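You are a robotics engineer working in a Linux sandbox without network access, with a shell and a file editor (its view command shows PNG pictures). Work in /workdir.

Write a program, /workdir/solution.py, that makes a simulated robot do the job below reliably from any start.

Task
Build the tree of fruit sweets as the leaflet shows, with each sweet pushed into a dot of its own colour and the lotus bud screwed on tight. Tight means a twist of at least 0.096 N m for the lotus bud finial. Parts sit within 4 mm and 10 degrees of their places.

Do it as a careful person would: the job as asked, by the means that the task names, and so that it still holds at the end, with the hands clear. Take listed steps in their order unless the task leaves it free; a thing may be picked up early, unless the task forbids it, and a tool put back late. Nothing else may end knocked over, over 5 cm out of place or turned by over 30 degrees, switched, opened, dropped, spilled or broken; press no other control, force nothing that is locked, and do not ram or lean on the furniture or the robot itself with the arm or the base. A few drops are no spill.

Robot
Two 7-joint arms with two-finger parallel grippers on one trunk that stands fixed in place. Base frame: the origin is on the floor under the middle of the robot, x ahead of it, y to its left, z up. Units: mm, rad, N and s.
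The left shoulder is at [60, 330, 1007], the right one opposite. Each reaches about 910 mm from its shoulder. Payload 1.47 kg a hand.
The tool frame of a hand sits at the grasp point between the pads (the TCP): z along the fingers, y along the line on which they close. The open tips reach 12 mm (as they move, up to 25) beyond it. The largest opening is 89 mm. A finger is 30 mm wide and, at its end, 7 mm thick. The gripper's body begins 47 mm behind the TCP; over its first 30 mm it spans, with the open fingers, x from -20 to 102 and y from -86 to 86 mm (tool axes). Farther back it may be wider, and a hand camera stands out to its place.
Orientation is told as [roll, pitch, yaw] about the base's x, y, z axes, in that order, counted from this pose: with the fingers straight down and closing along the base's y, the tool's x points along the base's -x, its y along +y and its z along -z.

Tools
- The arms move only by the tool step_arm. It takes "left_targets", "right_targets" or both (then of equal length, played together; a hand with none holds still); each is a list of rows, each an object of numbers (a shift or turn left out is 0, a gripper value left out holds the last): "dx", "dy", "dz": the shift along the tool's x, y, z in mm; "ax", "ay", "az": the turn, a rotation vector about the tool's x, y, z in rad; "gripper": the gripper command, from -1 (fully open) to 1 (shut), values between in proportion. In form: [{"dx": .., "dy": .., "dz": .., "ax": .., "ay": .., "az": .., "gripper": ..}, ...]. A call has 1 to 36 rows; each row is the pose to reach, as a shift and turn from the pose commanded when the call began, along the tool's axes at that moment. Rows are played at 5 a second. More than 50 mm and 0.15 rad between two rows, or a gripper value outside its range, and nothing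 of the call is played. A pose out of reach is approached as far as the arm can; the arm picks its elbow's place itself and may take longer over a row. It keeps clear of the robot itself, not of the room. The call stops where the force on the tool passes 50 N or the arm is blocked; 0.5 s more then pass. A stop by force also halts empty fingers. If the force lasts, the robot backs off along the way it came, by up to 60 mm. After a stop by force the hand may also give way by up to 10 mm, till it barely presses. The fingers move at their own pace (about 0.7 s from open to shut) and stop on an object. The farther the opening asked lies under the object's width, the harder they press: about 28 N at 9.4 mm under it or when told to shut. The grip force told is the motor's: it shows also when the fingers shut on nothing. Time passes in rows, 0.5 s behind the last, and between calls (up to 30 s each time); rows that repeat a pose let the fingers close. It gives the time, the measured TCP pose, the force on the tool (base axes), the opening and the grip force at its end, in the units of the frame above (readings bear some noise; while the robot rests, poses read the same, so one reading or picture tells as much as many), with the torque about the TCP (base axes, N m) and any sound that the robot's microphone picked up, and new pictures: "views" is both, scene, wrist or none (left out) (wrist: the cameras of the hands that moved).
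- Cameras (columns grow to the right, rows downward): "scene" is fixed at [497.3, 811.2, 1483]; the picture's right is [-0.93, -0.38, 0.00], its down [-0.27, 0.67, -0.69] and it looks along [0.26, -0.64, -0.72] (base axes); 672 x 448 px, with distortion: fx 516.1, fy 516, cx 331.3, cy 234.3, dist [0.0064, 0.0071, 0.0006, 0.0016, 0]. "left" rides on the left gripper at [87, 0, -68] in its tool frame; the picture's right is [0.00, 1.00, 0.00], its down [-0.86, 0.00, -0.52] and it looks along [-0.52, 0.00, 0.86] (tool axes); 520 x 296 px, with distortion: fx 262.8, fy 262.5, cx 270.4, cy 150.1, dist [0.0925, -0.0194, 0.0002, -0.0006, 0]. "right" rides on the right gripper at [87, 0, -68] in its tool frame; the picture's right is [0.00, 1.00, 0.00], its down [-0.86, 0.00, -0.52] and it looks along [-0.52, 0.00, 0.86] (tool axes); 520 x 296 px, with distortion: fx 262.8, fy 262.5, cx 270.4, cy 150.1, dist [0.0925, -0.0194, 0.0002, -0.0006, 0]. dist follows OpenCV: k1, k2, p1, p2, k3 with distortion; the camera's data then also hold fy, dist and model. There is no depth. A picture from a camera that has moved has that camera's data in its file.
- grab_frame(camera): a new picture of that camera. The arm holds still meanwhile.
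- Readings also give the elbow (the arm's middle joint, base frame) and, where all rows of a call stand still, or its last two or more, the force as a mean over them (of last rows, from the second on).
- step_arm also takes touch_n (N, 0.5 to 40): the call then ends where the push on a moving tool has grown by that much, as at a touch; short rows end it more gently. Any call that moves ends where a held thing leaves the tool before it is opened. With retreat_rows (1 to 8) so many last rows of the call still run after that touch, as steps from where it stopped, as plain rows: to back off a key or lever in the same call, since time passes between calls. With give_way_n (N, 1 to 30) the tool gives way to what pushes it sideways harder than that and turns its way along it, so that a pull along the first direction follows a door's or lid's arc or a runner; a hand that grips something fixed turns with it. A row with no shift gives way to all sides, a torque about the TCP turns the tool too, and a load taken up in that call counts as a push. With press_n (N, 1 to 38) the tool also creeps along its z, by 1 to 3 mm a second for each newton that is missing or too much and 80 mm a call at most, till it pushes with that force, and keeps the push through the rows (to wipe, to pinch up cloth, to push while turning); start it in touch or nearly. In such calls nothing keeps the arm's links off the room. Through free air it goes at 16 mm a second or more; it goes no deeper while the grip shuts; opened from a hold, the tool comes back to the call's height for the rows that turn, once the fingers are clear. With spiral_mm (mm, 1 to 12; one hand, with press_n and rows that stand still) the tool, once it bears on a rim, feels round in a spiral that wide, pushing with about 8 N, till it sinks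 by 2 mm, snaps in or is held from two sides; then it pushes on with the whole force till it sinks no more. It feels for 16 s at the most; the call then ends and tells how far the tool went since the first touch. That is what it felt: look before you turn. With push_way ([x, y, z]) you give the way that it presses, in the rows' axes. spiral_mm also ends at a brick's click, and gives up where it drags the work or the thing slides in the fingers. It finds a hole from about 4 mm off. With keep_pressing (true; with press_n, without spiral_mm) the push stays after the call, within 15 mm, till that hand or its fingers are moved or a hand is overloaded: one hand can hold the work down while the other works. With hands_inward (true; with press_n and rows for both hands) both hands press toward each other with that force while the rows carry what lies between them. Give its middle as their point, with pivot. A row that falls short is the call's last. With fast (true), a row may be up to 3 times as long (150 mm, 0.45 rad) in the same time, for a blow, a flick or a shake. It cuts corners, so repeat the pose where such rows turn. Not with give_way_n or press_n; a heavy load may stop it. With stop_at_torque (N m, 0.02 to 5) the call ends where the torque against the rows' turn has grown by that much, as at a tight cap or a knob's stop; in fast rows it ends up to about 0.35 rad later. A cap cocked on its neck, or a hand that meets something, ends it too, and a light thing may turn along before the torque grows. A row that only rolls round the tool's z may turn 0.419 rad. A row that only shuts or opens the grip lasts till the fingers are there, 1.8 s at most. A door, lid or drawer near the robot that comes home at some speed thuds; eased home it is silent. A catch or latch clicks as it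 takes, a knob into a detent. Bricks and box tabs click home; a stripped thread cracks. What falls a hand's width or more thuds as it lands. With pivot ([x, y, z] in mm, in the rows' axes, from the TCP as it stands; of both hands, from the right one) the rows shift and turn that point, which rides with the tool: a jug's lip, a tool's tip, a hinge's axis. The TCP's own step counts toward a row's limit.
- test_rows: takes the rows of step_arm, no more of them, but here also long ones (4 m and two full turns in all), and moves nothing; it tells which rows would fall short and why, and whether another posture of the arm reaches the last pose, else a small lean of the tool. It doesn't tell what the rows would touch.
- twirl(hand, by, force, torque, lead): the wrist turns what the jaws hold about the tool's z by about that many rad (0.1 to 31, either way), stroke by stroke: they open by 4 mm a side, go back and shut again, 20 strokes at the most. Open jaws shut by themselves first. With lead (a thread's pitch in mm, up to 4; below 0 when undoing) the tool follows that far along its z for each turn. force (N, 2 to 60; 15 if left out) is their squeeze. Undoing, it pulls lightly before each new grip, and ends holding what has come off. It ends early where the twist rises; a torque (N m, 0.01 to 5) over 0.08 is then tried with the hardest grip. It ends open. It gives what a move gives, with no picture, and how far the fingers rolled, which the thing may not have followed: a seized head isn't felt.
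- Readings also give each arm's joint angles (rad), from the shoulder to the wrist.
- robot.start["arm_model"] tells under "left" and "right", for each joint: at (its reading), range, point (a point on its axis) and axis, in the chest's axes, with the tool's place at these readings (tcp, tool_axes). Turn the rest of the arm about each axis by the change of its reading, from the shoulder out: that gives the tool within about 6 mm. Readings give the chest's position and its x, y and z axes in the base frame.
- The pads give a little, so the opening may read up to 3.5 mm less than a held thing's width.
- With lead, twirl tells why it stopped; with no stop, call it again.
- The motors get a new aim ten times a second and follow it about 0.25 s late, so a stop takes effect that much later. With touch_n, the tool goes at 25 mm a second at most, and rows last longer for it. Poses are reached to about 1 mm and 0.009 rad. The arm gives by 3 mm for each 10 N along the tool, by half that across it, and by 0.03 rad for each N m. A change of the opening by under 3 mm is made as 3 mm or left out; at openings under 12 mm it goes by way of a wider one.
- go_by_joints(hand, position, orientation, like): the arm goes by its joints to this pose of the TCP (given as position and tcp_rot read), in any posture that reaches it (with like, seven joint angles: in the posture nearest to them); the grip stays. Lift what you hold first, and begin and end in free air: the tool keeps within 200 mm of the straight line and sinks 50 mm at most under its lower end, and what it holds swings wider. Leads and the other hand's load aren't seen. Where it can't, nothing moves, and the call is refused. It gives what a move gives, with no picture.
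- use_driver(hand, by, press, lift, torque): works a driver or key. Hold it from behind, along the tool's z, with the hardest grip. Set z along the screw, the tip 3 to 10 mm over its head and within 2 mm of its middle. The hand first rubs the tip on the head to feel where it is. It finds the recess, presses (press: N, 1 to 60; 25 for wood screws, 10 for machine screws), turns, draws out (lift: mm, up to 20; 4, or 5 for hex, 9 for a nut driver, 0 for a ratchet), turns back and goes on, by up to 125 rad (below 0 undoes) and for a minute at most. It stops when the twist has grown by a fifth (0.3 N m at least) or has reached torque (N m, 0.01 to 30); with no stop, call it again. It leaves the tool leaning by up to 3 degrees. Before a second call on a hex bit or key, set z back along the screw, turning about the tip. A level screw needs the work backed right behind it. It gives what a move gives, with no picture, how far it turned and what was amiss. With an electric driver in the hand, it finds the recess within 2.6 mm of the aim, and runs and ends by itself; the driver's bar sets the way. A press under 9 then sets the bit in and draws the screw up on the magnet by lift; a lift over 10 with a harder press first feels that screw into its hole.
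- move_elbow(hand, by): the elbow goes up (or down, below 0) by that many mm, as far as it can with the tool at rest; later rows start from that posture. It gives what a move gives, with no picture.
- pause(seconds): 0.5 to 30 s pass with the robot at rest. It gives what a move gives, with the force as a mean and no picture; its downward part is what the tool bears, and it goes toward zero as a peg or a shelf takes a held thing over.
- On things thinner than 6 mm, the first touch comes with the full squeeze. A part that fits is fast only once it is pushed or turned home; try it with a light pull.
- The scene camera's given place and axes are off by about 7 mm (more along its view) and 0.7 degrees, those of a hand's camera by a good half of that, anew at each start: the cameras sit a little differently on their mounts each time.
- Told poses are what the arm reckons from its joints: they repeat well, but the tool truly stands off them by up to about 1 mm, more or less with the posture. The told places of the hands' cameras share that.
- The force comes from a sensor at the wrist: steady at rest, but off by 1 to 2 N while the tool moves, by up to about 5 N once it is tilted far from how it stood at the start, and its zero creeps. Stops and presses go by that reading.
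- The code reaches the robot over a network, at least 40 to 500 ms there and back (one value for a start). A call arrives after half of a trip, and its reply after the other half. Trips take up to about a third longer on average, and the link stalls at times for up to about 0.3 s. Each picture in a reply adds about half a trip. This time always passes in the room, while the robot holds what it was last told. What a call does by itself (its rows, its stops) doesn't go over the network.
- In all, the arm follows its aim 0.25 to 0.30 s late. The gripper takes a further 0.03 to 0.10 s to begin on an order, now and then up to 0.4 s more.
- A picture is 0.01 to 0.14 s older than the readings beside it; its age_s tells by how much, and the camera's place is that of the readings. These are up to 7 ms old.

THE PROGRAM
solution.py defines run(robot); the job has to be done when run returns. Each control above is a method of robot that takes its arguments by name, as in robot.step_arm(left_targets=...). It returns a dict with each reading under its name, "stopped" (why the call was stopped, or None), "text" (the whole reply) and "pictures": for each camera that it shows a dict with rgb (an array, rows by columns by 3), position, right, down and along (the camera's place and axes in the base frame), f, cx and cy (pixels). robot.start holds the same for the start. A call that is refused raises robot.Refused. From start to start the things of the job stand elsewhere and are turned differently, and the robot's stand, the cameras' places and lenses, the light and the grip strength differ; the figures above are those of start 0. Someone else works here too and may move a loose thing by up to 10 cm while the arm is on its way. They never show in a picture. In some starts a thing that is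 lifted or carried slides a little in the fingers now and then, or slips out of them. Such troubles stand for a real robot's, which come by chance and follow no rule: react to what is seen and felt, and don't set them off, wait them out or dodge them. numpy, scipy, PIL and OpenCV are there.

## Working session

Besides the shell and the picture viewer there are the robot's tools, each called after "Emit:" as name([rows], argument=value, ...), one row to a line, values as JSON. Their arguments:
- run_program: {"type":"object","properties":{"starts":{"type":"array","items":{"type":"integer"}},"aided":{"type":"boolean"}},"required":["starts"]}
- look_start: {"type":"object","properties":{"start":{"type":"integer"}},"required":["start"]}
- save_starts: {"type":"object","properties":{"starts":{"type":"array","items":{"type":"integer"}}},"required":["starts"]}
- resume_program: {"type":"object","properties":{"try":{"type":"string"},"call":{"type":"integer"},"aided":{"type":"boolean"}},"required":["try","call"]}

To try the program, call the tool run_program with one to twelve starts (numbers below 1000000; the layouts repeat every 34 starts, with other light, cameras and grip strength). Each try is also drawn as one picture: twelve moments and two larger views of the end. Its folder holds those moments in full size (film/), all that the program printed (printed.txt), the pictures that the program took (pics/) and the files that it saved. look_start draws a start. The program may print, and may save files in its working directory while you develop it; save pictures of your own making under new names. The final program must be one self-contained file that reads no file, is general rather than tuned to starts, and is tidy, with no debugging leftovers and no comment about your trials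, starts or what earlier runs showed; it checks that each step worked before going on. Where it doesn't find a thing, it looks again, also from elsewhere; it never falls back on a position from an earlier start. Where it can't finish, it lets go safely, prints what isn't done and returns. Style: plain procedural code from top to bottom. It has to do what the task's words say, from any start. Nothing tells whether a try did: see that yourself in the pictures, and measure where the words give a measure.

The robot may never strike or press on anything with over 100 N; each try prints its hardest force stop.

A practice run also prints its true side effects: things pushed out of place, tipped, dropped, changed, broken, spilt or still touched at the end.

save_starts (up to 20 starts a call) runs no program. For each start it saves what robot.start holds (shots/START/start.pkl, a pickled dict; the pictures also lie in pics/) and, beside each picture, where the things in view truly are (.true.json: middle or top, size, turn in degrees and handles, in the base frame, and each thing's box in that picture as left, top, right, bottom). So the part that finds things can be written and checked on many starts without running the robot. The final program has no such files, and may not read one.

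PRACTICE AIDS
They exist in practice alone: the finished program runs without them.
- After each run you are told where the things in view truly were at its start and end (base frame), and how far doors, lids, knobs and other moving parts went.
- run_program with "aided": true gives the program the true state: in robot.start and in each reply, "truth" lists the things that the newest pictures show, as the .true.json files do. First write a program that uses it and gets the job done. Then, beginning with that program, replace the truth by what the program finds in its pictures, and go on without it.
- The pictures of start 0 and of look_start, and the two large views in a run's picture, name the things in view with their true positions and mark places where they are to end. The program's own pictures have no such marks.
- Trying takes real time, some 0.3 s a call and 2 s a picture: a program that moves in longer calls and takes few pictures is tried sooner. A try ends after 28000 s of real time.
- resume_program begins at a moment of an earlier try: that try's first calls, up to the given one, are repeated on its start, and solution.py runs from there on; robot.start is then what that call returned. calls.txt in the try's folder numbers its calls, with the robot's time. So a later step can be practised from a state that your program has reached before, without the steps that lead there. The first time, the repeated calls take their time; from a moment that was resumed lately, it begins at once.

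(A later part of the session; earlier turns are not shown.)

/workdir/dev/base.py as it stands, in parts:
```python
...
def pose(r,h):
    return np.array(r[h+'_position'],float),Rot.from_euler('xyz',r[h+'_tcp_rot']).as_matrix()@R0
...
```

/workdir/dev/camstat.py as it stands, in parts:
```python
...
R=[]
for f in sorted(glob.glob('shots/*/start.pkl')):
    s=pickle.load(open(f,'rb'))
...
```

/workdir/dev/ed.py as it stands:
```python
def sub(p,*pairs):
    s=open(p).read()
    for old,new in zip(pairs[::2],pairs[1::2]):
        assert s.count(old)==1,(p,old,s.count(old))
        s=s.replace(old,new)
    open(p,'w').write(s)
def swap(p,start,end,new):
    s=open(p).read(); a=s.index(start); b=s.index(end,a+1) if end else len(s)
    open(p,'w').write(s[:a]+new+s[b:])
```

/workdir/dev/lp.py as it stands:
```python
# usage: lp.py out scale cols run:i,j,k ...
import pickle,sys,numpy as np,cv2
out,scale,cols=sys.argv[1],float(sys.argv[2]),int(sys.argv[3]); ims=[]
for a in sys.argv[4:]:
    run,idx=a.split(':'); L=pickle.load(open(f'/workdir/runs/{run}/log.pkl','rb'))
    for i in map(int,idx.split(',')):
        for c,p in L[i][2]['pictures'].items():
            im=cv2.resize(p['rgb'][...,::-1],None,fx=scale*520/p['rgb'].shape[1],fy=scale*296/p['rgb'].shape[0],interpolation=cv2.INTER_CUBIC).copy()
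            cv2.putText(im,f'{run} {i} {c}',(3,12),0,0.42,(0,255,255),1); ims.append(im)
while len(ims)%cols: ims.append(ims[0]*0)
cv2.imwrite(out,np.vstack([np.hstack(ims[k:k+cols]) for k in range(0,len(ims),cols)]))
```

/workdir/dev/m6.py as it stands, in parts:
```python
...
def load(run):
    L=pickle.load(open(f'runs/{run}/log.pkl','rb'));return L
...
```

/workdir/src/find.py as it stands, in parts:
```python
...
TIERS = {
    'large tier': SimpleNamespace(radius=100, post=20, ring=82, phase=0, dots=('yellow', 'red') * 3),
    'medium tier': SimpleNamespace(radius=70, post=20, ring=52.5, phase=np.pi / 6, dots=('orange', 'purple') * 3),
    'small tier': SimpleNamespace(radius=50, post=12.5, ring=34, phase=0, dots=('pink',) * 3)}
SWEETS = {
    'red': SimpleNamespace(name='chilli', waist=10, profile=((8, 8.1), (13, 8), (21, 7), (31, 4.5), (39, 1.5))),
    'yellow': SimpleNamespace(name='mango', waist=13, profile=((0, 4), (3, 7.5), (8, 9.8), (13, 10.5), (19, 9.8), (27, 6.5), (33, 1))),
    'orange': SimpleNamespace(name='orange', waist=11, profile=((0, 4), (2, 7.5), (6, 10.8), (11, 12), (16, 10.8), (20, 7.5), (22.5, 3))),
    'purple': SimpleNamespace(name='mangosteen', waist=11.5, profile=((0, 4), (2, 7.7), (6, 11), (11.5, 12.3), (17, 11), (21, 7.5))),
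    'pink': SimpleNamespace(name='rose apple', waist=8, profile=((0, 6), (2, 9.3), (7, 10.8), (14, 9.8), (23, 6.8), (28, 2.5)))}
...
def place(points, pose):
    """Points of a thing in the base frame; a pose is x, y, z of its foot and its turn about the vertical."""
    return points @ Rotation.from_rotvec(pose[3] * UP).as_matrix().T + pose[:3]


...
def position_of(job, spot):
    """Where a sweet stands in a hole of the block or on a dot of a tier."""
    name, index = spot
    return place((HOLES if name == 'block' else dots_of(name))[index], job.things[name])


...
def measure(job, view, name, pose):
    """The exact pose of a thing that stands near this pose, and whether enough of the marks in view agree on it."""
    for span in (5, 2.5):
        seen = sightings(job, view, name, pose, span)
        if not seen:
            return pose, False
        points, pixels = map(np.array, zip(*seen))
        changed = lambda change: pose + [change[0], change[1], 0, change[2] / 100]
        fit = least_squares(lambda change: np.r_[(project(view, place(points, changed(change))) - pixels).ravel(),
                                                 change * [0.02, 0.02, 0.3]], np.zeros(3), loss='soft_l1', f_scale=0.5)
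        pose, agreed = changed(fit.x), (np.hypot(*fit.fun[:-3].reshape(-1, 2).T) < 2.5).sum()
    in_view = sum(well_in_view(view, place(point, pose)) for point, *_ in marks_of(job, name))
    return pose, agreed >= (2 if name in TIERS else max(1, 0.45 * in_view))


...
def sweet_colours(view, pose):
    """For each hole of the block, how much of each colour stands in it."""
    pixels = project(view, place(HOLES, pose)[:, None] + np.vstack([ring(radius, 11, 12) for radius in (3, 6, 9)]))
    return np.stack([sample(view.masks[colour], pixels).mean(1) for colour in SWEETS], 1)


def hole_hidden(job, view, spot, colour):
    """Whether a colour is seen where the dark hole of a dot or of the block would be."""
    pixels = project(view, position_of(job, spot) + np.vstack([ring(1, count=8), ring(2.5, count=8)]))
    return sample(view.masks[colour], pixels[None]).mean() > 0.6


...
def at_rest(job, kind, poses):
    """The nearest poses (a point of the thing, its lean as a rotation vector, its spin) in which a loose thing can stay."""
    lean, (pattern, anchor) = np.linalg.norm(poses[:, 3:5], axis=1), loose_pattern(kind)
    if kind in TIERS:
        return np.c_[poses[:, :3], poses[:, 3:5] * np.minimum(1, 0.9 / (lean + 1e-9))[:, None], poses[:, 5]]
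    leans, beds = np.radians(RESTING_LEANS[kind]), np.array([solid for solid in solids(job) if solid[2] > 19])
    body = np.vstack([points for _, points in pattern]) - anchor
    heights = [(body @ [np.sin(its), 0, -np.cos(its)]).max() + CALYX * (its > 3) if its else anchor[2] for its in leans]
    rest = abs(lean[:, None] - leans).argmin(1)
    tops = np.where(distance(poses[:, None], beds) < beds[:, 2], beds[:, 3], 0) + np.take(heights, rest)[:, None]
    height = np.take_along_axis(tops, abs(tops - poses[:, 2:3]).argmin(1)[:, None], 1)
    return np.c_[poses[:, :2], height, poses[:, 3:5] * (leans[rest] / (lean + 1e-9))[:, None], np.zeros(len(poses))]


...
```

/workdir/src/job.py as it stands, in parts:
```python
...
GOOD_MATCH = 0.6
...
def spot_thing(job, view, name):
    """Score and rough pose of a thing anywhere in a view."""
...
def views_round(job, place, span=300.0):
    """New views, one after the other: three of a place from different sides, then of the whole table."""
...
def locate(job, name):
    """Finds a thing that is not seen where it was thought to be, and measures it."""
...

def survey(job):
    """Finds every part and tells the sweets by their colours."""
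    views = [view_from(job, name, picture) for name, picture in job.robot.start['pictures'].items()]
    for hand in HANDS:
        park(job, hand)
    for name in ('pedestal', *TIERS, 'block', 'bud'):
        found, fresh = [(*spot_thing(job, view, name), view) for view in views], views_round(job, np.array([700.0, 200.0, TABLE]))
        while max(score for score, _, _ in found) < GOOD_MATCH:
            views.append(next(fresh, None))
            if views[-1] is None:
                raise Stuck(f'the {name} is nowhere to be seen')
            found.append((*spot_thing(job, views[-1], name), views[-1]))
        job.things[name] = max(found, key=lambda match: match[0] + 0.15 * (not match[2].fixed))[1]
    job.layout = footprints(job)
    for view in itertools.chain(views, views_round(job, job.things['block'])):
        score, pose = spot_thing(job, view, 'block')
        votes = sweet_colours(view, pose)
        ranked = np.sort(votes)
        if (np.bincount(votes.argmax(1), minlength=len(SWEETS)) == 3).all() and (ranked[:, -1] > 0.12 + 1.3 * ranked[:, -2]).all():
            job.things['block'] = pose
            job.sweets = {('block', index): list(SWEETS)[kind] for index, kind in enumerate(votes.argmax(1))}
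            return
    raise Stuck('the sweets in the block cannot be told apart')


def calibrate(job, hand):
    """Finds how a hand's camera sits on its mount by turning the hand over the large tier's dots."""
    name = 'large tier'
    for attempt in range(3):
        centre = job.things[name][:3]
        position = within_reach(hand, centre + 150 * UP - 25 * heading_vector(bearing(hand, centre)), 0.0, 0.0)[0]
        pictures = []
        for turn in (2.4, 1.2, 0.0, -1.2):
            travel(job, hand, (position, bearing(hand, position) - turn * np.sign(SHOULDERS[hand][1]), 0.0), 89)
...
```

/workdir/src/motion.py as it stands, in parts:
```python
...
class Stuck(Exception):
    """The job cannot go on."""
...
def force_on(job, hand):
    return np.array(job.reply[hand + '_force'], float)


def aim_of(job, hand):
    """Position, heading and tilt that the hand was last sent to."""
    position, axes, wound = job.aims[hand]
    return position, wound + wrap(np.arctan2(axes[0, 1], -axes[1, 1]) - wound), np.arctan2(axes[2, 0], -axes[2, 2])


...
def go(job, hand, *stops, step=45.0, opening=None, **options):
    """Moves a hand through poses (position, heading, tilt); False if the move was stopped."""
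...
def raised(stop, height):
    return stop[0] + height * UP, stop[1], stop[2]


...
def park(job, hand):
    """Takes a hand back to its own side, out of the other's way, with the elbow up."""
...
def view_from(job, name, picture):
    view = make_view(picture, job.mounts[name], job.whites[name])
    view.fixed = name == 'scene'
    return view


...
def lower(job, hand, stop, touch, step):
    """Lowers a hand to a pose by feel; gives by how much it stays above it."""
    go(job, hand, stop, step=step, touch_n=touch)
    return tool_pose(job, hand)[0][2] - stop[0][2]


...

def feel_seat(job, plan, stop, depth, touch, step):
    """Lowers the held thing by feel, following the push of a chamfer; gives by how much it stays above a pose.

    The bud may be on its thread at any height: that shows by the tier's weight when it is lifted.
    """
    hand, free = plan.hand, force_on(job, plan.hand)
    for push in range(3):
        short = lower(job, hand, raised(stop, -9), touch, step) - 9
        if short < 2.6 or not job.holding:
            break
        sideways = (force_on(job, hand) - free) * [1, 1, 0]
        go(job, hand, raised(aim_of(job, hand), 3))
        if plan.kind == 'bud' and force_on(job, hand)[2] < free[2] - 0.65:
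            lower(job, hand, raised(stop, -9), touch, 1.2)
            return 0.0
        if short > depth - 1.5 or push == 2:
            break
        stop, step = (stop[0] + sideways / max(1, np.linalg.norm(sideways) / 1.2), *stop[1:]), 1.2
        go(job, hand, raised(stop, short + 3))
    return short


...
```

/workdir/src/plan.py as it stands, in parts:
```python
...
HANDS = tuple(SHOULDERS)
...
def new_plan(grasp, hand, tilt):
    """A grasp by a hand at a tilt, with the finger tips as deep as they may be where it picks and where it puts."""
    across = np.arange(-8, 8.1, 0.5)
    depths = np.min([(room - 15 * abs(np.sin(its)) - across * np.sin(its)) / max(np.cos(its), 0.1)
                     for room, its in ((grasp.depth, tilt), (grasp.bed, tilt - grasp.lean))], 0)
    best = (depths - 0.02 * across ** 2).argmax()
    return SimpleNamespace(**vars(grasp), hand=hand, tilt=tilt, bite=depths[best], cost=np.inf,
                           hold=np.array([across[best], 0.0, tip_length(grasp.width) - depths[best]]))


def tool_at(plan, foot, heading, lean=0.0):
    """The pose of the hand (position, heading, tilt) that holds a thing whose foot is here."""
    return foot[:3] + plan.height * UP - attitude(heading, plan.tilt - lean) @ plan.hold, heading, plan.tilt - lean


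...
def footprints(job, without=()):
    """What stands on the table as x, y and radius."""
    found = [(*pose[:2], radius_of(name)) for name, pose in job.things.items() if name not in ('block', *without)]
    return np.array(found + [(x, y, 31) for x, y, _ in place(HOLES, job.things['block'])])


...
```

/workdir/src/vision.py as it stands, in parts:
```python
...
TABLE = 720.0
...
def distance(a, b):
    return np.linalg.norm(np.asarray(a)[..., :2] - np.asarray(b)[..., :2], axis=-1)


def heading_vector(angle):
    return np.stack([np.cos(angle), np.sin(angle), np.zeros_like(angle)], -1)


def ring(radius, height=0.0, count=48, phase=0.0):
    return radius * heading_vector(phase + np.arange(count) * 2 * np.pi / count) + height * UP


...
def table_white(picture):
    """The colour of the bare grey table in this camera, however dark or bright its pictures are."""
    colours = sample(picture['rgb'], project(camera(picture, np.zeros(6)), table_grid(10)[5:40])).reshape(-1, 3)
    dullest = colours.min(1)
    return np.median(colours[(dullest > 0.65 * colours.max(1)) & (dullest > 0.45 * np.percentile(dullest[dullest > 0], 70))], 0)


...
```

View /tmp/a.png

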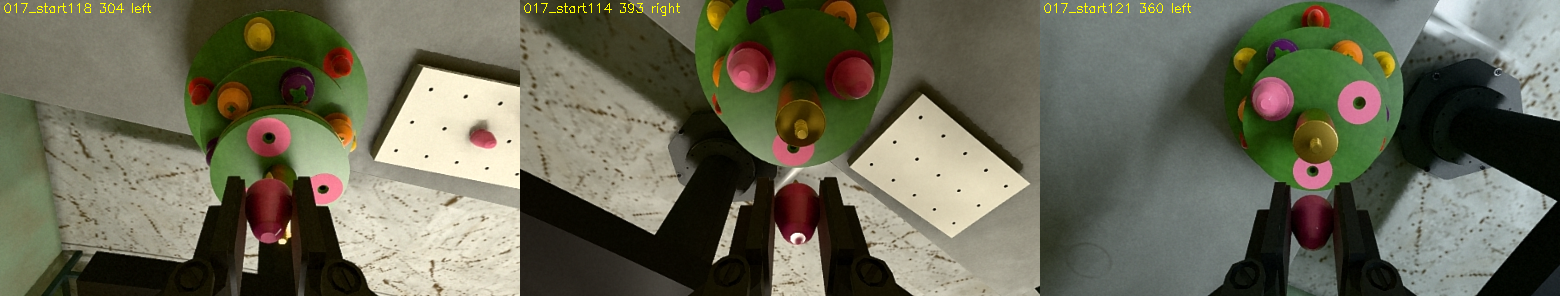

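```bash
cd /workdir && cat > /tmp/e.py <<'EOF'
import sys; sys.path.insert(0,'dev')
from ed import *
swap('src/motion.py','def feel_seat(',None,'''def feel_seat(job, plan, stop, home, rim, touch, step):
    """Lowers the held thing by feel, following the push of a chamfer; gives by how much it stays above a pose.

    The bud may be on its thread at any height: that shows by the tier's weight when it is lifted.
    """
    hand, free = plan.hand, force_on(job, plan.hand)
    for push in range(3):
        short = lower(job, hand, raised(stop, -9), touch, step) - 9
        if short < home or not job.holding:
            break
        sideways = (force_on(job, hand) - free) * [1, 1, 0]
        go(job, hand, raised(aim_of(job, hand), 3))
        if plan.kind == 'bud' and force_on(job, hand)[2] < free[2] - 0.65:
            lower(job, hand, raised(stop, -9), touch, 1.2)
            return 0.0
        if short > rim - 1.5 or push == 2:
            break
        stop, step = (stop[0] + sideways / max(1, np.linalg.norm(sideways) / 1.2), *stop[1:]), 1.2
        go(job, hand, raised(stop, short + 3))
    return short


def settle(job, plan, seat, depth, touch):
    """Lowers the held thing until it is home; where it stops early, it tries the places and turns beside the seat.

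    A thing that has slid down in the fingers stops early even in its seat. So the second try lands beside the seat
    for sure, and from then on home is told by the way down from that rim; a light tier tips under a pin and shortens it.
    """
    outward = (seat - job.things[job.tree[-1]][:3]) * [1, 1, 0] + heading_vector(plan.put + np.pi / 2)
    near, far = (place(ring(radius, count=count) * [1.3, 1, 1], np.r_[0, 0, 0, plan.put]) for radius, count in ((2.3, 6), (4.5, 12)))
    shifts = np.vstack([np.zeros(3), 8 * outward / np.linalg.norm(outward), np.zeros(3), near, np.zeros((2, 3)), far])
    home, rim, above = 2.6, depth, depth + 20
    for index, shift in enumerate(shifts):
        stop = tool_at(plan, seat + shift, plan.put + {9: 0.1, 10: -0.1}.get(index, 0))
        go(job, plan.hand, raised(stop, above), step=15)
        short = feel_seat(job, plan, stop, home, rim, touch, 1.2 if index else 2)
        if short < home or not job.holding:
            return short > -7.5 and job.holding is not None
        if index == 0:
            above = short + depth + 4
        if index == 1:
            home, rim = max(home, short - (5.5 if plan.kind in SWEETS else depth - 2.6)), short
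        go(job, plan.hand, raised(aim_of(job, plan.hand), max(0, above - short - 3)), step=6)
    return False
''')
EOF
python /tmp/e.py; grep -B4 "left the" runs/01[0-7]*/dev.txt runs/00*/printed.txt runs/01[0-4]*/printed.txt 2>/dev/null | grep -E "left the" | cut -c1-190; grep -A12 "INJECT small" runs/017_start119/dev.txt | cut -c1-190;  grep -A9 "INJECT med" runs/017_start120/dev.txt | cut -c1-190
```

```text
runs/012_start12/dev.txt:  #34 62.0 l 15 [783.  431.9 867.2] [   0.1   13.7 -164.6] F [-0.4, -0.1, 0.1] T -0.01 w 0.0 20.8  stopped in row 4 (left hand): the held thing left the tool; the co
runs/012_start13/dev.txt:  #318 512.9 l 18 [711.3 531.7 998.1] [   0.1    4.8 -162.8] F [-0.3, -0.6, 0.1] T -0.01 w 0.0 20.8  stopped in row 6 (left hand): the held thing left the tool; the 
runs/012_start15/dev.txt:  #249 403.1 l 14 [599.2 336.1 971.8] [  -0.2    0.  -179.2] F [-0.1, 0.0, 0.3] T -0.01 w 0.0 19.8  stopped in row 6 (left hand): the held thing left the tool; the c
runs/012_start17/dev.txt:  #34 63.1 l 12 [703.9 215.4 867. ] [   0.1    9.4 -166.3] F [0.4, 0.4, -0.2] T -0.01 w 0.0 20.8  stopped in row 7 (left hand): the held thing left the tool; the com
runs/012_start22/dev.txt:  #22 48.2 l 15 [615.8 150.2 814.9] [  0.    4.8 175.3] F [0.0, -0.2, -0.2] T -0.01 w 0.0 14.8  stopped in row 9 (left hand): the held thing left the tool; the comma
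runs/012_start22/dev.txt:  #36 68.1 l 9 [611.7 149.1 816. ] [  0.    0.6 171.6] F [0.1, -0.3, 0.1] T 0.01 w 0.0 14.3  stopped in row 4 (left hand): the held thing left the tool; the commande
runs/012_start22/dev.txt:  #48 85.4 l 8 [585.6 155.5 813.9] [  0.    0.1 164.7] F [0.2, 0.0, 0.0] T 0.01 w 0.0 17.1  stopped in row 6 (left hand): the held thing left the tool; the commanded
runs/015_start0/dev.txt:  #19 42.5 l 20 [590.7 189.6 801.6] [ -0.1   8.5 162.5] F [-0.5, 0.4, 0.0] T -0.01 w 0.0 21.4  stopped in row 20 (left hand): the held thing left the tool; the comman
runs/015_start18/dev.txt:  #116 239.8 l 22 [709.8  64.7 846.7] [  0.   13.4 162.9] F [-0.3, 0.2, -0.3] T -0.01 w 0.0 22.9  stopped in row 15 (left hand): the held thing left the tool; the co
runs/015_start18/dev.txt:  #195 405.3 l 4 [709.3 417.  763.3] [   0.     0.  -159.9] F [-0.1, -0.2, -0.1] T -0.01 w 0.0 17.8  stopped in row 4 (left hand): the held thing left the tool; the 
runs/015_start2/dev.txt:  #987 2317.9 r 23 [ 624.2 -280.3  803.7] [ -0.1  -0.1 -77.8] F [-0.7, -1.3, 0.1] T 0.0 w 0.0 22.5  stopped in row 23 (right hand): the held thing left the tool; the 
runs/015_start22/dev.txt:  #21 46.3 l 18 [629.9 151.5 801.5] [   0.     4.6 -170.9] F [0.2, -0.1, -0.2] T 0.0 w 0.0 15.2  stopped in row 13 (left hand): the held thing left the tool; the com
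runs/015_start22/dev.txt:  #34 65.6 l 12 [583.5 158.6 800.1] [   0.1    0.1 -172.9] F [0.0, -0.6, -0.1] T 0.0 w 0.0 16.4  stopped in row 12 (left hand): the held thing left the tool; the com
runs/015_start5/dev.txt:  #31 63.2 l 18 [609.4 167.1 803. ] [   0.2   13.9 -171. ] F [0.3, 0.0, -0.2] T 0.0 w 0.0 19.6  stopped in row 18 (left hand): the held thing left the tool; the comma
runs/017_start119/dev.txt:  #201 362.0 l 23 [783.8  18.6 828.6] [  0.2  27.5 155.9] F [-0.7, 0.8, 0.1] T -0.01 w 0.0 22.6  stopped in row 6 (left hand): the held thing left the tool; the com
runs/010_start14/printed.txt:  #69 136.6 l 16 [599.6 247.6 905.6] [  0.    9.4 171.7] F [0.2, -0.5, -0.6] T 0.0 w 0.0 22.6  stopped in row 13 (left hand): the held thing left the tool; the c
INJECT small tier 16 [600.1, 218.6, 980.7]
  #327 608.1 l 1 [600.9 218.  980.6] [ -0.4   0.  177.7] F [0.4, 0.0, 0.0] T 0.03 w 46.9 0.1  
  #328 609.5 l 4 [ 600.4  218.2 1051.1] [  0.3   0.  177.7] F [0.3, 0.2, 0.2] T 0.03 w 46.9 0.0  
> recover real 2014
> find_fallen small tier real 2014
  #329 611.5 l 7 [580.  222.3 943.3] [  0.2  25.9 168.6] F [0.0, 0.8, 0.5] T -0.01 w 88.7 0.1  
  #330 look left [small leaf tier [577.0, 343.0, 745.0] yaw -83.0 tilt 131 foot 668.0]
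> measured_in medium tier real 2021
  = True [602.4 134.6 832. ] 9.9 err [ 0.4 -1.4] -0.1 foot 832.0
  #331 615.6 l 16 [623.4 262.4 915.6] [  -0.1    5.7 -117.1] F [0.3, 0.4, 0.1] T 0.04 w 88.7 0.0  
  #332 look left [small leaf tier [577.0, 343.0, 745.0] yaw -83.0 tilt 131 foot 668.0]
  #333 620.9 l 23 [604.  168.9 948.6] [-0.2  5.8 93.7] F [-0.1, 0.2, -0.1] T 0.02 w 88.7 0.0  
  #334 622.2 l 3 [603.4 168.8 932.7] [ 0.   5.8 93.8] F [-0.2, 0.2, -0.1] T 0.03 w 88.7 0.1  
INJECT medium tier 21 [712.4, 92.5, 923.9]
  #153 293.1 r 1 [712.4  92.5 923.9] [   0.4   27.7 -132.5] F [0.3, 0.3, 0.1] T -0.02 w 62.1 0.2  
  #154 294.4 r 4 [712.3  93.3 993.9] [  -0.1   27.7 -132.8] F [0.0, 0.5, 0.2] T -0.04 w 62.1 0.2  
> recover real 821
> find_fallen medium tier real 821
  #155 298.4 r 16 [ 460.1 -529.6 1047.8] [  -0.2   -0.1 -132.6] F [-0.1, 0.0, 0.0] T -0.01 w 62.1 0.0  
  #156 300.6 r 0 [ 459.8 -529.8 1047.1] [  0.    0.1 153.2] F [0.3, 0.4, 0.2] T -0.01 w 62.1 0.1  
  #157 304.0 l 13 [691.8  98.9 920.1] [  0.2  25.7 159.9] F [-0.6, 0.0, 0.2] T 0.02 w 88.8 0.2  
  #158 look left [chilli sweet [675.0, 117.0, 800.0] yaw -93.0 tilt 10 foot 772.0] [medium leaf tier [720.0, 84.0, 798.0] yaw -84.0 tilt 61 foot 695.0]
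> measured_in block real 843
```

```bash
cd /workdir && python dev/lp.py /tmp/a.png 1 3 017_start119:330,332,335 017_start120:158,160,162; python dev/ds2.py | tail -48 | grep -n tier | cut -c1-150
```

```text
4:134 start112 274 small tier [618. 338. 731.] ([588.0, 346.0, 756.0], -94.0, 0, [720.0, 792.0])
6:136 start113 42 large tier [738. 272. 731.] ([734.0, 284.0, 757.0], -91.0, 0, [720.0, 793.0])
14:144 start117 40 large tier [762. 290. 731.] ([758.0, 303.0, 757.0], -87.0, 0, [720.0, 793.0])
15:145 start117 197 medium tier [798.  44. 731.] ([756.0, 30.0, 757.0], -94.0, 0, [720.0, 793.0])
17:147 start118 64 large tier [810. 398. 731.] ([798.0, 398.0, 757.0], -86.0, 0, [720.0, 793.0])
22:152 start119 44 large tier [774. 260. 731.] ([761.0, 264.0, 757.0], -96.0, 0, [720.0, 793.0])
23:153 start119 192 medium tier [822.  26. 731.] ([785.0, 3.0, 757.0], -81.0, 0, [720.0, 793.0])
24:154 start119 211 medium tier [822.  26. 731.] ([784.0, 3.0, 757.0], -79.0, 0, [720.0, 793.0])
25:155 start120 164 medium tier [672.  92. 798.] ([720.0, 84.0, 798.0], -84.0, 61, [695.0, 900.0])
26:156 start120 170 medium tier [654.  80. 798.] ([720.0, 84.0, 798.0], -84.0, 61, [695.0, 900.0])
27:157 start120 178 medium tier [726. 128. 731.] ([720.0, 84.0, 798.0], -84.0, 61, [695.0, 900.0])
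28:158 start120 184 medium tier [612.  14. 731.] ([720.0, 84.0, 798.0], -84.0, 61, [695.0, 900.0])
29:159 start120 192 medium tier [708.  56. 731.] ([720.0, 84.0, 798.0], -84.0, 61, [695.0, 900.0])
30:160 start120 198 medium tier [660. 116. 798.] ([720.0, 84.0, 798.0], -84.0, 61, [695.0, 900.0])
31:161 start120 209 medium tier [660.  20. 731.] ([720.0, 84.0, 798.0], -84.0, 61, [695.0, 900.0])
32:162 start120 217 medium tier [738. 152. 731.] ([720.0, 84.0, 798.0], -84.0, 61, [695.0, 900.0])
33:163 start120 229 medium tier [732. 194. 731.] ([720.0, 84.0, 798.0], -84.0, 61, [695.0, 900.0])
34:164 start121 42 large tier [702. 212. 731.] ([686.0, 212.0, 784.0], -85.0, 17, [708.0, 861.0])
35:165 start121 60 large tier [750. 236. 731.] ([736.0, 240.0, 757.0], -144.0, 0, [720.0, 793.0])
36:166 start121 204 medium tier [798.  -4. 731.] ([760.0, -35.0, 757.0], -89.0, 0, [720.0, 793.0])
43:173 start122 44 large tier [780. 362. 731.] ([772.0, 374.0, 757.0], -87.0, 0, [720.0, 793.0])
44:174 start122 187 medium tier [780.  44. 731.] ([739.0, 31.0, 768.0], -102.0, 10, [717.0, 819.0])
45:175 start122 206 medium tier [780. 446. 731.] ([737.0, 432.0, 757.0], -98.0, 0, [720.0, 793.0])
46:176 start122 331 small tier [618. 326. 731.] ([593.0, 336.0, 756.0], -114.0, 0, [720.0, 792.0])
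```

View /tmp/a.png

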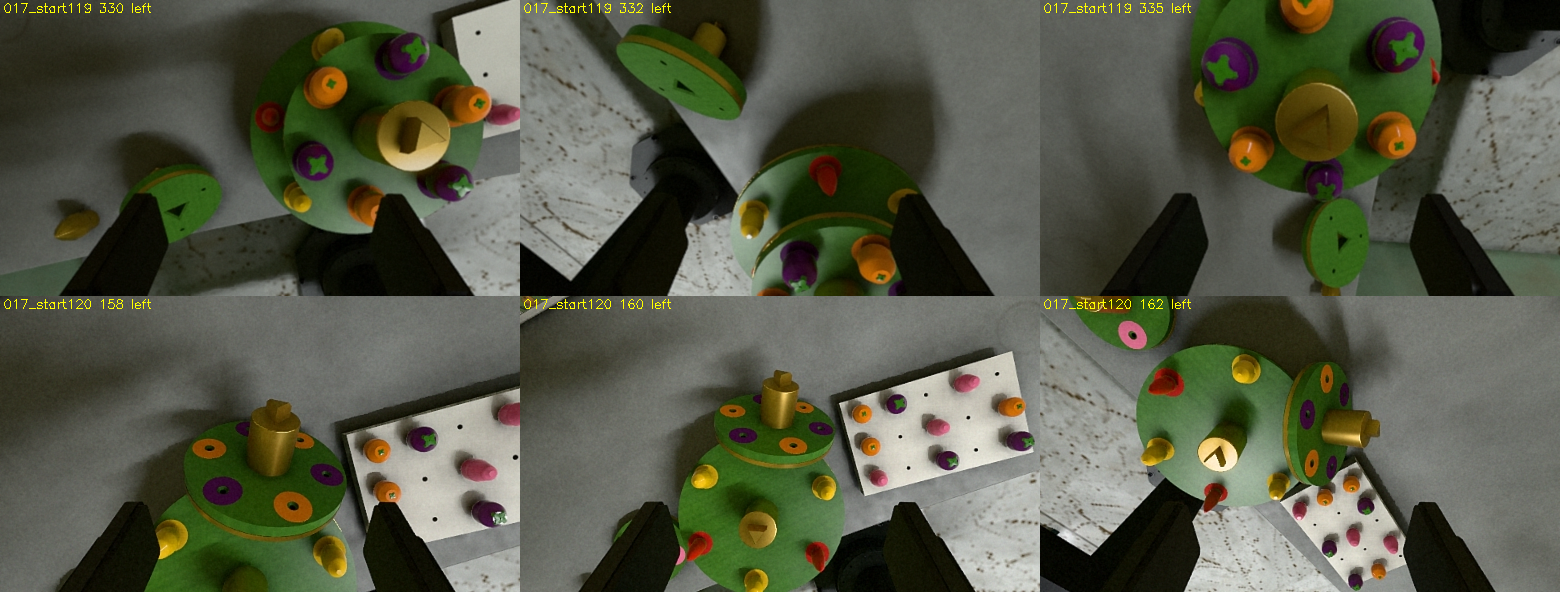

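```bash
cd /workdir && sed -i 's/np.minimum(1, 0.9 \/ (lean + 1e-9))/np.minimum(1, 1.4 \/ (lean + 1e-9))/' src/find.py && python dev/ev2.py large medium small | cut -c1-100 && rm -f /tmp/fit3.pkl && python dev/ev3.py 155 156 157
```

```text
15 large tier 0.89 lean 0 true 0 err [-0.7  0.7 -1.6]  0.9s
16 large tier 0.89 lean 0 true 0 err [-0.6  0.8 -1.8]  0.8s
17 large tier 0.88 lean 0 true 0 err [ 0.1  1.  -1.7]  0.8s
18 large tier 0.85 lean 0 true 0 err [ 0.7  1.  -1.8]  0.7s
22 small tier 0.68 lean 3 true 0 err [-0.3  0.1 -1.2]  0.5s
43 medium tier 0.65 lean 1 true 0 err [-0.6  1.7 -2.6]  0.7s
78 large tier 0.89 lean 17 true 17 err [-0.2  1.  -1.2]  0.8s
92 medium tier 0.88 lean 1 true 0 err [ 0.5  0.8 -1.2]  0.9s
99 medium tier 0.83 lean 0 true 0 err [ 0.1 -0.7 -1. ]  0.8s
100 large tier 0.86 lean 0 true 0 err [ 2.7  0.5 -1.7]  0.6s
105 small tier 0.74 lean 1 true 0 err [-0.1 -0.6  0.1]  0.4s
134 small tier 0.81 lean 1 true 0 err [ 0.2 -0.6 -0.2]  0.7s
136 large tier 0.88 lean 0 true 0 err [ 0.5 -0.3 -2. ]  1.5s
144 large tier 0.89 lean 0 true 0 err [-1.  -0.9 -1. ]  1.1s
145 medium tier 0.84 lean 0 true 0 err [-1.3 -0.7 -0.8]  0.9s
147 large tier 0.89 lean 0 true 0 err [ 0.  -0.3 -1.4]  1.0s
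152 large tier 0.89 lean 0 true 0 err [ 0.1 -1.7 -1.3]  0.8s
153 medium tier 0.86 lean 1 true 0 err [-0.  -0.2 -0.3]  1.1s
154 medium tier 0.86 lean 1 true 0 err [ 0.1 -0.3 -0.9]  1.1s
155 medium tier 0.68 lean 60 true 61 err [ 0.1 -0.5 -0.6]  1.0s
156 medium tier 0.68 lean 61 true 61 err [ 0.4 -0.6 -0.6]  1.0s
157 medium tier 0.64 lean 60 true 61 err [-1.  -1.2 -4.8]  0.8s
158 medium tier 0.39 lean 40 true 61 err [-35.9  16.5 -43.5]  0.8s
159 medium tier 0.74 lean 61 true 61 err [ 0.3 -0.8 -0.7]  0.9s
160 medium tier 0.68 lean 61 true 61 err [ 0.7 -0.5 -1.9]  0.9s
161 medium tier 0.72 lean 61 true 61 err [ 0.2 -1.4 -0.5]  0.9s
162 medium tier 0.47 lean 58 true 61 err [ -5.8  -4.4 -19.6]  0.8s
163 medium tier 0.50 lean 26 true 61 err [-118.9  -24.6  -69.2]  0.9s
164 large tier 0.89 lean 17 true 17 err [ 0.8  0.1 -0.9]  0.9s
165 large tier 0.86 lean 1 true 0 err [ 0.6  0.  -2. ]  0.9s
166 medium tier 0.85 lean 0 true 0 err [-0.9  1.  -1.7]  0.8s
173 large tier 0.91 lean 0 true 0 err [ 0.2  0.9 -1.6]  0.8s
174 medium tier 0.86 lean 10 true 10 err [ 0.1  0.4 -0.3]  1.0s
175 medium tier 0.85 lean 0 true 0 err [ 0.1  0.6 -1. ]  0.9s
176 small tier 0.82 lean 1 true 0 err [-0.6  0.4 -0.2]  0.5s
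155 medium tier [723.  82. 799.] way -30 lean 60 tree 138 at -30 block 75 cost 0.1 0.1s left pick -30/11 put 18/72 bite 49.3 open 62 aside [0. 0.] to [688. 536. 720.]
156 medium tier [723.  82. 799.] way -30 lean 61 tree 138 at -30 block 75 cost 0.1 0.1s left pick -30/11 put 18/72 bite 49.9 open 62 aside [0. 0.] to [688. 536. 720.]
157 medium tier [722.  81. 795.] way -33 lean 60 tree 138 at -30 block 74 cost 0.1 0.1s left pick -33/11 put 18/72 bite 48.9 open 62 aside [0. 0.] to [688. 536. 720.]
```

```bash
cd /workdir && cat > /tmp/e.py <<'EOF'
import sys; sys.path.insert(0,'dev')
from ed import *
sub('src/plan.py',"for room, its in ((grasp.depth, tilt), (grasp.bed, tilt - grasp.lean))], 0)","for room, its in ((grasp.depth, tilt), (grasp.bed, tilt - grasp.lean))], 0).clip(max=22)")
EOF
python /tmp/e.py; python dev/ev3.py 155; ls dev/t1[0-3].py; head -30 dev/t13.py
```

```text
155 medium tier [723.  82. 799.] way -30 lean 60 tree 138 at -30 block 75 cost 0.1 0.1s left pick -30/6 put 18/66 bite 22.0 open 62 aside [0. 0.] to [688. 536. 720.]
dev/t10.py
dev/t11.py
dev/t12.py
dev/t13.py
import pickle,sys; sys.path[:0]=['src']
from job import *
D=pickle.load(open('/tmp/ds1.pkl','rb')); R={}
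for d in D:
    job=SimpleNamespace(**d['st']); v=view_from(job,d['cam'],d['pic']); p=position_of(job,d['dot'])
    e=v.origin-p; ang=np.degrees(np.arctan2(np.hypot(*e[:2]),e[2]))
    m=v.masks[d['colour']]
    a=sample(m,project(v,p+np.vstack([ring(r,count=12) for r in (1,2.5,4)]))[None]).mean()
    R.setdefault((d['colour'],d['lab'][:2]),[]).append((round(float(a),2),int(ang),int(d['d']),d['run'],d['k']))
for k in sorted(R):
    s=sorted(R[k]); print(k,len(s),[x[:3] for x in (s[:12] if k[1]=='in' else s[-10:])])
```

```bash
cd /workdir && cat > dev/sv.py <<'EOF'
# offline survey on the saved starts
import pickle,sys,glob,json; sys.path[:0]=['src']
import job as J
from job import *
np.set_printoptions(suppress=True,precision=0,linewidth=200)
J.park=lambda *a:None; J.views_round=lambda *a:iter(())
key={'large tier':'large leaf tier','medium tier':'medium leaf tier','small tier':'small leaf tier','pedestal':'gold pedestal','bud':'lotus bud finial'}
ref=None; bad=0
for f in sorted(glob.glob(f'shots/{sys.argv[1]}/start.pkl')):
    s=pickle.load(open(f,'rb')); T={}
    for g in glob.glob(f.replace('start.pkl','pics/*.true.json')):
        t=json.load(open(g)); t=t if isinstance(t,list) else next(v for v in t.values() if isinstance(v,list))
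        for x in t: T.setdefault(x['name'],[]).append(x.get('centre') or x.get('middle'))
    job=SimpleNamespace(robot=SimpleNamespace(start=s),things={},sweets={},tree=[],mounts={n:np.zeros(6) for n in s['pictures']},whites={n:table_white(p) for n,p in s['pictures'].items()})
    msg=[]
    try: survey(job)
    except Stuck as e: msg.append(str(e))
    for n,k in key.items():
        if n in job.things and k in T and distance(job.things[n],T[k][0])>22: msg.append(f'{n} off {job.things[n][:2]-T[k][0][:2]}')
    for spot,c in job.sweets.items():
        P=[(distance(position_of(job,spot),p),k) for k,ps in T.items() for p in ps if 'sweet' in k]
        if min(P)[0]<22 and not min(P)[1].startswith(SWEETS[c].name+' '): msg.append(f'colour {spot} {c} {min(P)}')
    if msg: print(f,msg)
EOF
(python dev/sv.py '3[0-4]?' > /tmp/s1 2>&1 & python dev/sv.py '3[5-9]?' > /tmp/s2 2>&1; python dev/sv.py 115 >> /tmp/s2 2>&1; wait); cat /tmp/s1 /tmp/s2 | cut -c1-220
```

```text
shots/318/start.pkl ['the sweets in the block cannot be told apart']
shots/320/start.pkl ['medium tier off [ 22. -29.]', "colour ('block', 1) yellow (np.float64(20.935519105222152), 'orange sweet')", "colour ('block', 2) purple (np.float64(21.467927275102394), 'chilli sweet')"]
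shots/321/start.pkl ['large tier off [  7. -23.]', 'medium tier off [  7. -43.]', "colour ('block', 1) yellow (np.float64(2.9402084891831226), 'mangosteen sweet')", "colour ('block', 2) purple (np.float64(3.3296822085717
shots/322/start.pkl ['large tier off [ -8. -36.]']
shots/324/start.pkl ['the sweets in the block cannot be told apart', 'large tier off [-27. -22.]']
shots/325/start.pkl ['the large tier is nowhere to be seen']
shots/331/start.pkl ["colour ('block', 1) yellow (np.float64(17.906315671920602), 'mangosteen sweet')", "colour ('block', 2) purple (np.float64(18.497586296139303), 'mango sweet')", "colour ('block', 3) yellow (np.float6
shots/340/start.pkl ['large tier off [ 1. 24.]']
shots/353/start.pkl ['medium tier off [ 13. -33.]', "colour ('block', 1) yellow (np.float64(17.59138174901521), 'mangosteen sweet')", "colour ('block', 2) purple (np.float64(17.1278884828016), 'mango sweet')", "colour ('
shots/361/start.pkl ['medium tier off [ -2. -26.]']
shots/373/start.pkl ['the medium tier is nowhere to be seen']
shots/374/start.pkl ["colour ('block', 11) pink (np.float64(21.566741029458658), 'chilli sweet')", "colour ('block', 13) purple (np.float64(21.83019643418912), 'chilli sweet')"]
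shots/376/start.pkl ['medium tier off [-20. -12.]']
shots/380/start.pkl ['large tier off [-8. 25.]']
shots/382/start.pkl ['large tier off [-15. -23.]']
shots/385/start.pkl ['large tier off [ 12. -24.]', 'small tier off [ 13. -22.]', "colour ('block', 1) yellow (np.float64(19.435924415969268), 'mangosteen sweet')", "colour ('block', 2) purple (np.float64(19.2115090693928
shots/397/start.pkl ['medium tier off [ -2. -34.]', "colour ('block', 1) yellow (np.float64(12.82030215444457), 'mangosteen sweet')", "colour ('block', 2) purple (np.float64(12.568319377601865), 'mango sweet')", "colour 
```

```bash
cd /workdir && cat > /tmp/e.py <<'EOF'
import sys; sys.path.insert(0,'dev')
from ed import *
swap('src/job.py','def survey(job):','def calibrate','''def tell_sweets(job, views):
    """Notes the colour of the sweet in each hole of the block, and gives the view that showed them."""
    for view in itertools.chain(views, views_round(job, job.things['block'])):
        score, pose = spot_thing(job, view, 'block')
        votes = sweet_colours(view, pose)
        ranked = np.sort(votes)
        if (np.bincount(votes.argmax(1), minlength=len(SWEETS)) == 3).all() and (ranked[:, -1] > 0.12 + 1.3 * ranked[:, -2]).all():
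            job.things['block'] = pose
            job.sweets = {('block', index): list(SWEETS)[kind] for index, kind in enumerate(votes.argmax(1))}
            return view
    raise Stuck('the sweets in the block cannot be told apart')


def survey(job):
    """Finds every part and sweet; what only the far scene camera shows is measured again from close by."""
    views, sources = [view_from(job, name, job.robot.start['pictures'][name]) for name in (*HANDS, 'scene')], {}
    for hand in HANDS:
        park(job, hand)
    for name in ('pedestal', *TIERS, 'block', 'bud'):
        found, fresh = [(*spot_thing(job, view, name), view) for view in views], views_round(job, np.array([700.0, 200.0, TABLE]))
        while max(score for score, _, _ in found) < GOOD_MATCH:
            views.append(next(fresh, None))
            if views[-1] is None:
                raise Stuck(f'the {name} is nowhere to be seen')
            found.append((*spot_thing(job, views[-1], name), views[-1]))
        _, job.things[name], sources[name] = max(found, key=lambda match: match[0] + 0.15 * (not match[2].fixed))
    sources['block'] = tell_sweets(job, [sources['block'], *views])
    for name in sorted(sources, key=lambda name: job.things[name][1]):
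        if sources[name].fixed:
            locate(job, name)
    job.layout = footprints(job)


''')
sub('src/find.py',"    return pose, agreed >= (2 if name in TIERS else max(1, 0.45 * in_view))",
"    return pose, agreed >= (2 if name in TIERS else max(1, 0.45 * in_view)) and (name != 'block' or colours_agree(job, view, pose))",
"def hole_hidden(",'''def colours_agree(job, view, pose):
    """Whether most sweets in view show their own colours, as they would not if the block stood one hole aside."""
    votes = sweet_colours(view, pose)
    right = [list(SWEETS)[votes[index].argmax()] == colour
             for (name, index), colour in job.sweets.items() if name == 'block' and votes[index].max() > 0.1]
    return sum(right) > 0.6 * len(right)


def hole_hidden(''')
EOF
python /tmp/e.py; cat > /tmp/ca.py <<'EOF'
import pickle,sys,glob,re; sys.path[:0]=['src']
from job import *
import collections; C=collections.Counter()
for f in sorted(glob.glob('runs/01[67]*/log.pkl')):
    L=pickle.load(open(f,'rb')); T=open(f.replace('log.pkl','dev.txt')).read().split('\n')
    for i,l in enumerate(T):
        if l.startswith('> measured_in block') and ' look ' in T[i-1] and T[i+1].startswith('  = True'):
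            n=int(T[i-1].split()[0][1:]); job=SimpleNamespace(**L[n][3]); cam=L[n][1]['camera']; v=view_from(job,cam,L[n][2]['pictures'][cam]); pose=L[n+1][3]['things']['block']
            ok=colours_agree(job,v,pose); C['true',ok]+=1
            if not ok: print(f,n,sum(s[0]=='block' for s in job.sweets))
            for d in ((1,0),(0,1),(-1,1),(0,-1)):
                p=pose+np.r_[place(np.array([*d,0])*44.,pose)[:2]-pose[:2],0,0]
                if C['n']%7==0: q,c=measure(job,v,'block',p); C['shifted accepted',bool(c)]+=1
                C['n']+=1
print(C)
EOF
python /tmp/ca.py
```

```text
runs/017_start119/log.pkl 186 9
runs/017_start122/log.pkl 279 5
runs/017_start123/log.pkl 215 5
Counter({'n': 1408, ('true', True): 349, ('shifted accepted', False): 196, ('shifted accepted', True): 6, ('true', False): 3})
```

```bash
cd /workdir; ls; ls dev src; wc -l src/*.py; cat dev/build.py
```

```text
dev
pics
runs
shots
solution.py
src
src_old1
src_old2
src_old3
start0
v
dev:
base.py
build.py
cal0.pkl
cam.py
camstat.py
coarse.pkl
col.py
col2.py
colours.pkl
corr0.npy
d1.py
data.py
dr.py
drop.py
ds1.py
ds1v.py
ds2.py
e1.py
e2.py
e3.py
e4.py
e5.py
e6.py
ed.py
ev2.py
ev3.py
inject.py
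jl.py
lp.py
m1.py
m2.py
m3.py
m4.py
m5.py
m6.py
m7.py
m8.py
m9.py
mont.py
sh.py
sl.py
st.py
sv.py
t1.py
t10.py
t11.py
t12.py
t13.py
t2.py
t3.py
t4.py
t5.py
t6.py
t7.py
t8.py
t9.py
tilt.py
tr.py
tries.py
wrap.py

src:
find.py
job.py
motion.py
plan.py
vision.py
  303 src/find.py
  464 src/job.py
  256 src/motion.py
  226 src/plan.py
  137 src/vision.py
 1386 total
import sys,os
parts=[open('/workdir/src/vision.py').read().rstrip('\n')]
for n in('find','plan','motion','job'):
    parts.append(open(f'/workdir/src/{n}.py').read().split('#--\n',1)[1].rstrip('\n'))
s='\n\n\n'.join(parts)+'\n'
for f in sys.argv[1:]: s+=open(f'/workdir/dev/{f}.py').read()
open('/workdir/solution.py','w').write(s);compile(s,'solution.py','exec')
```

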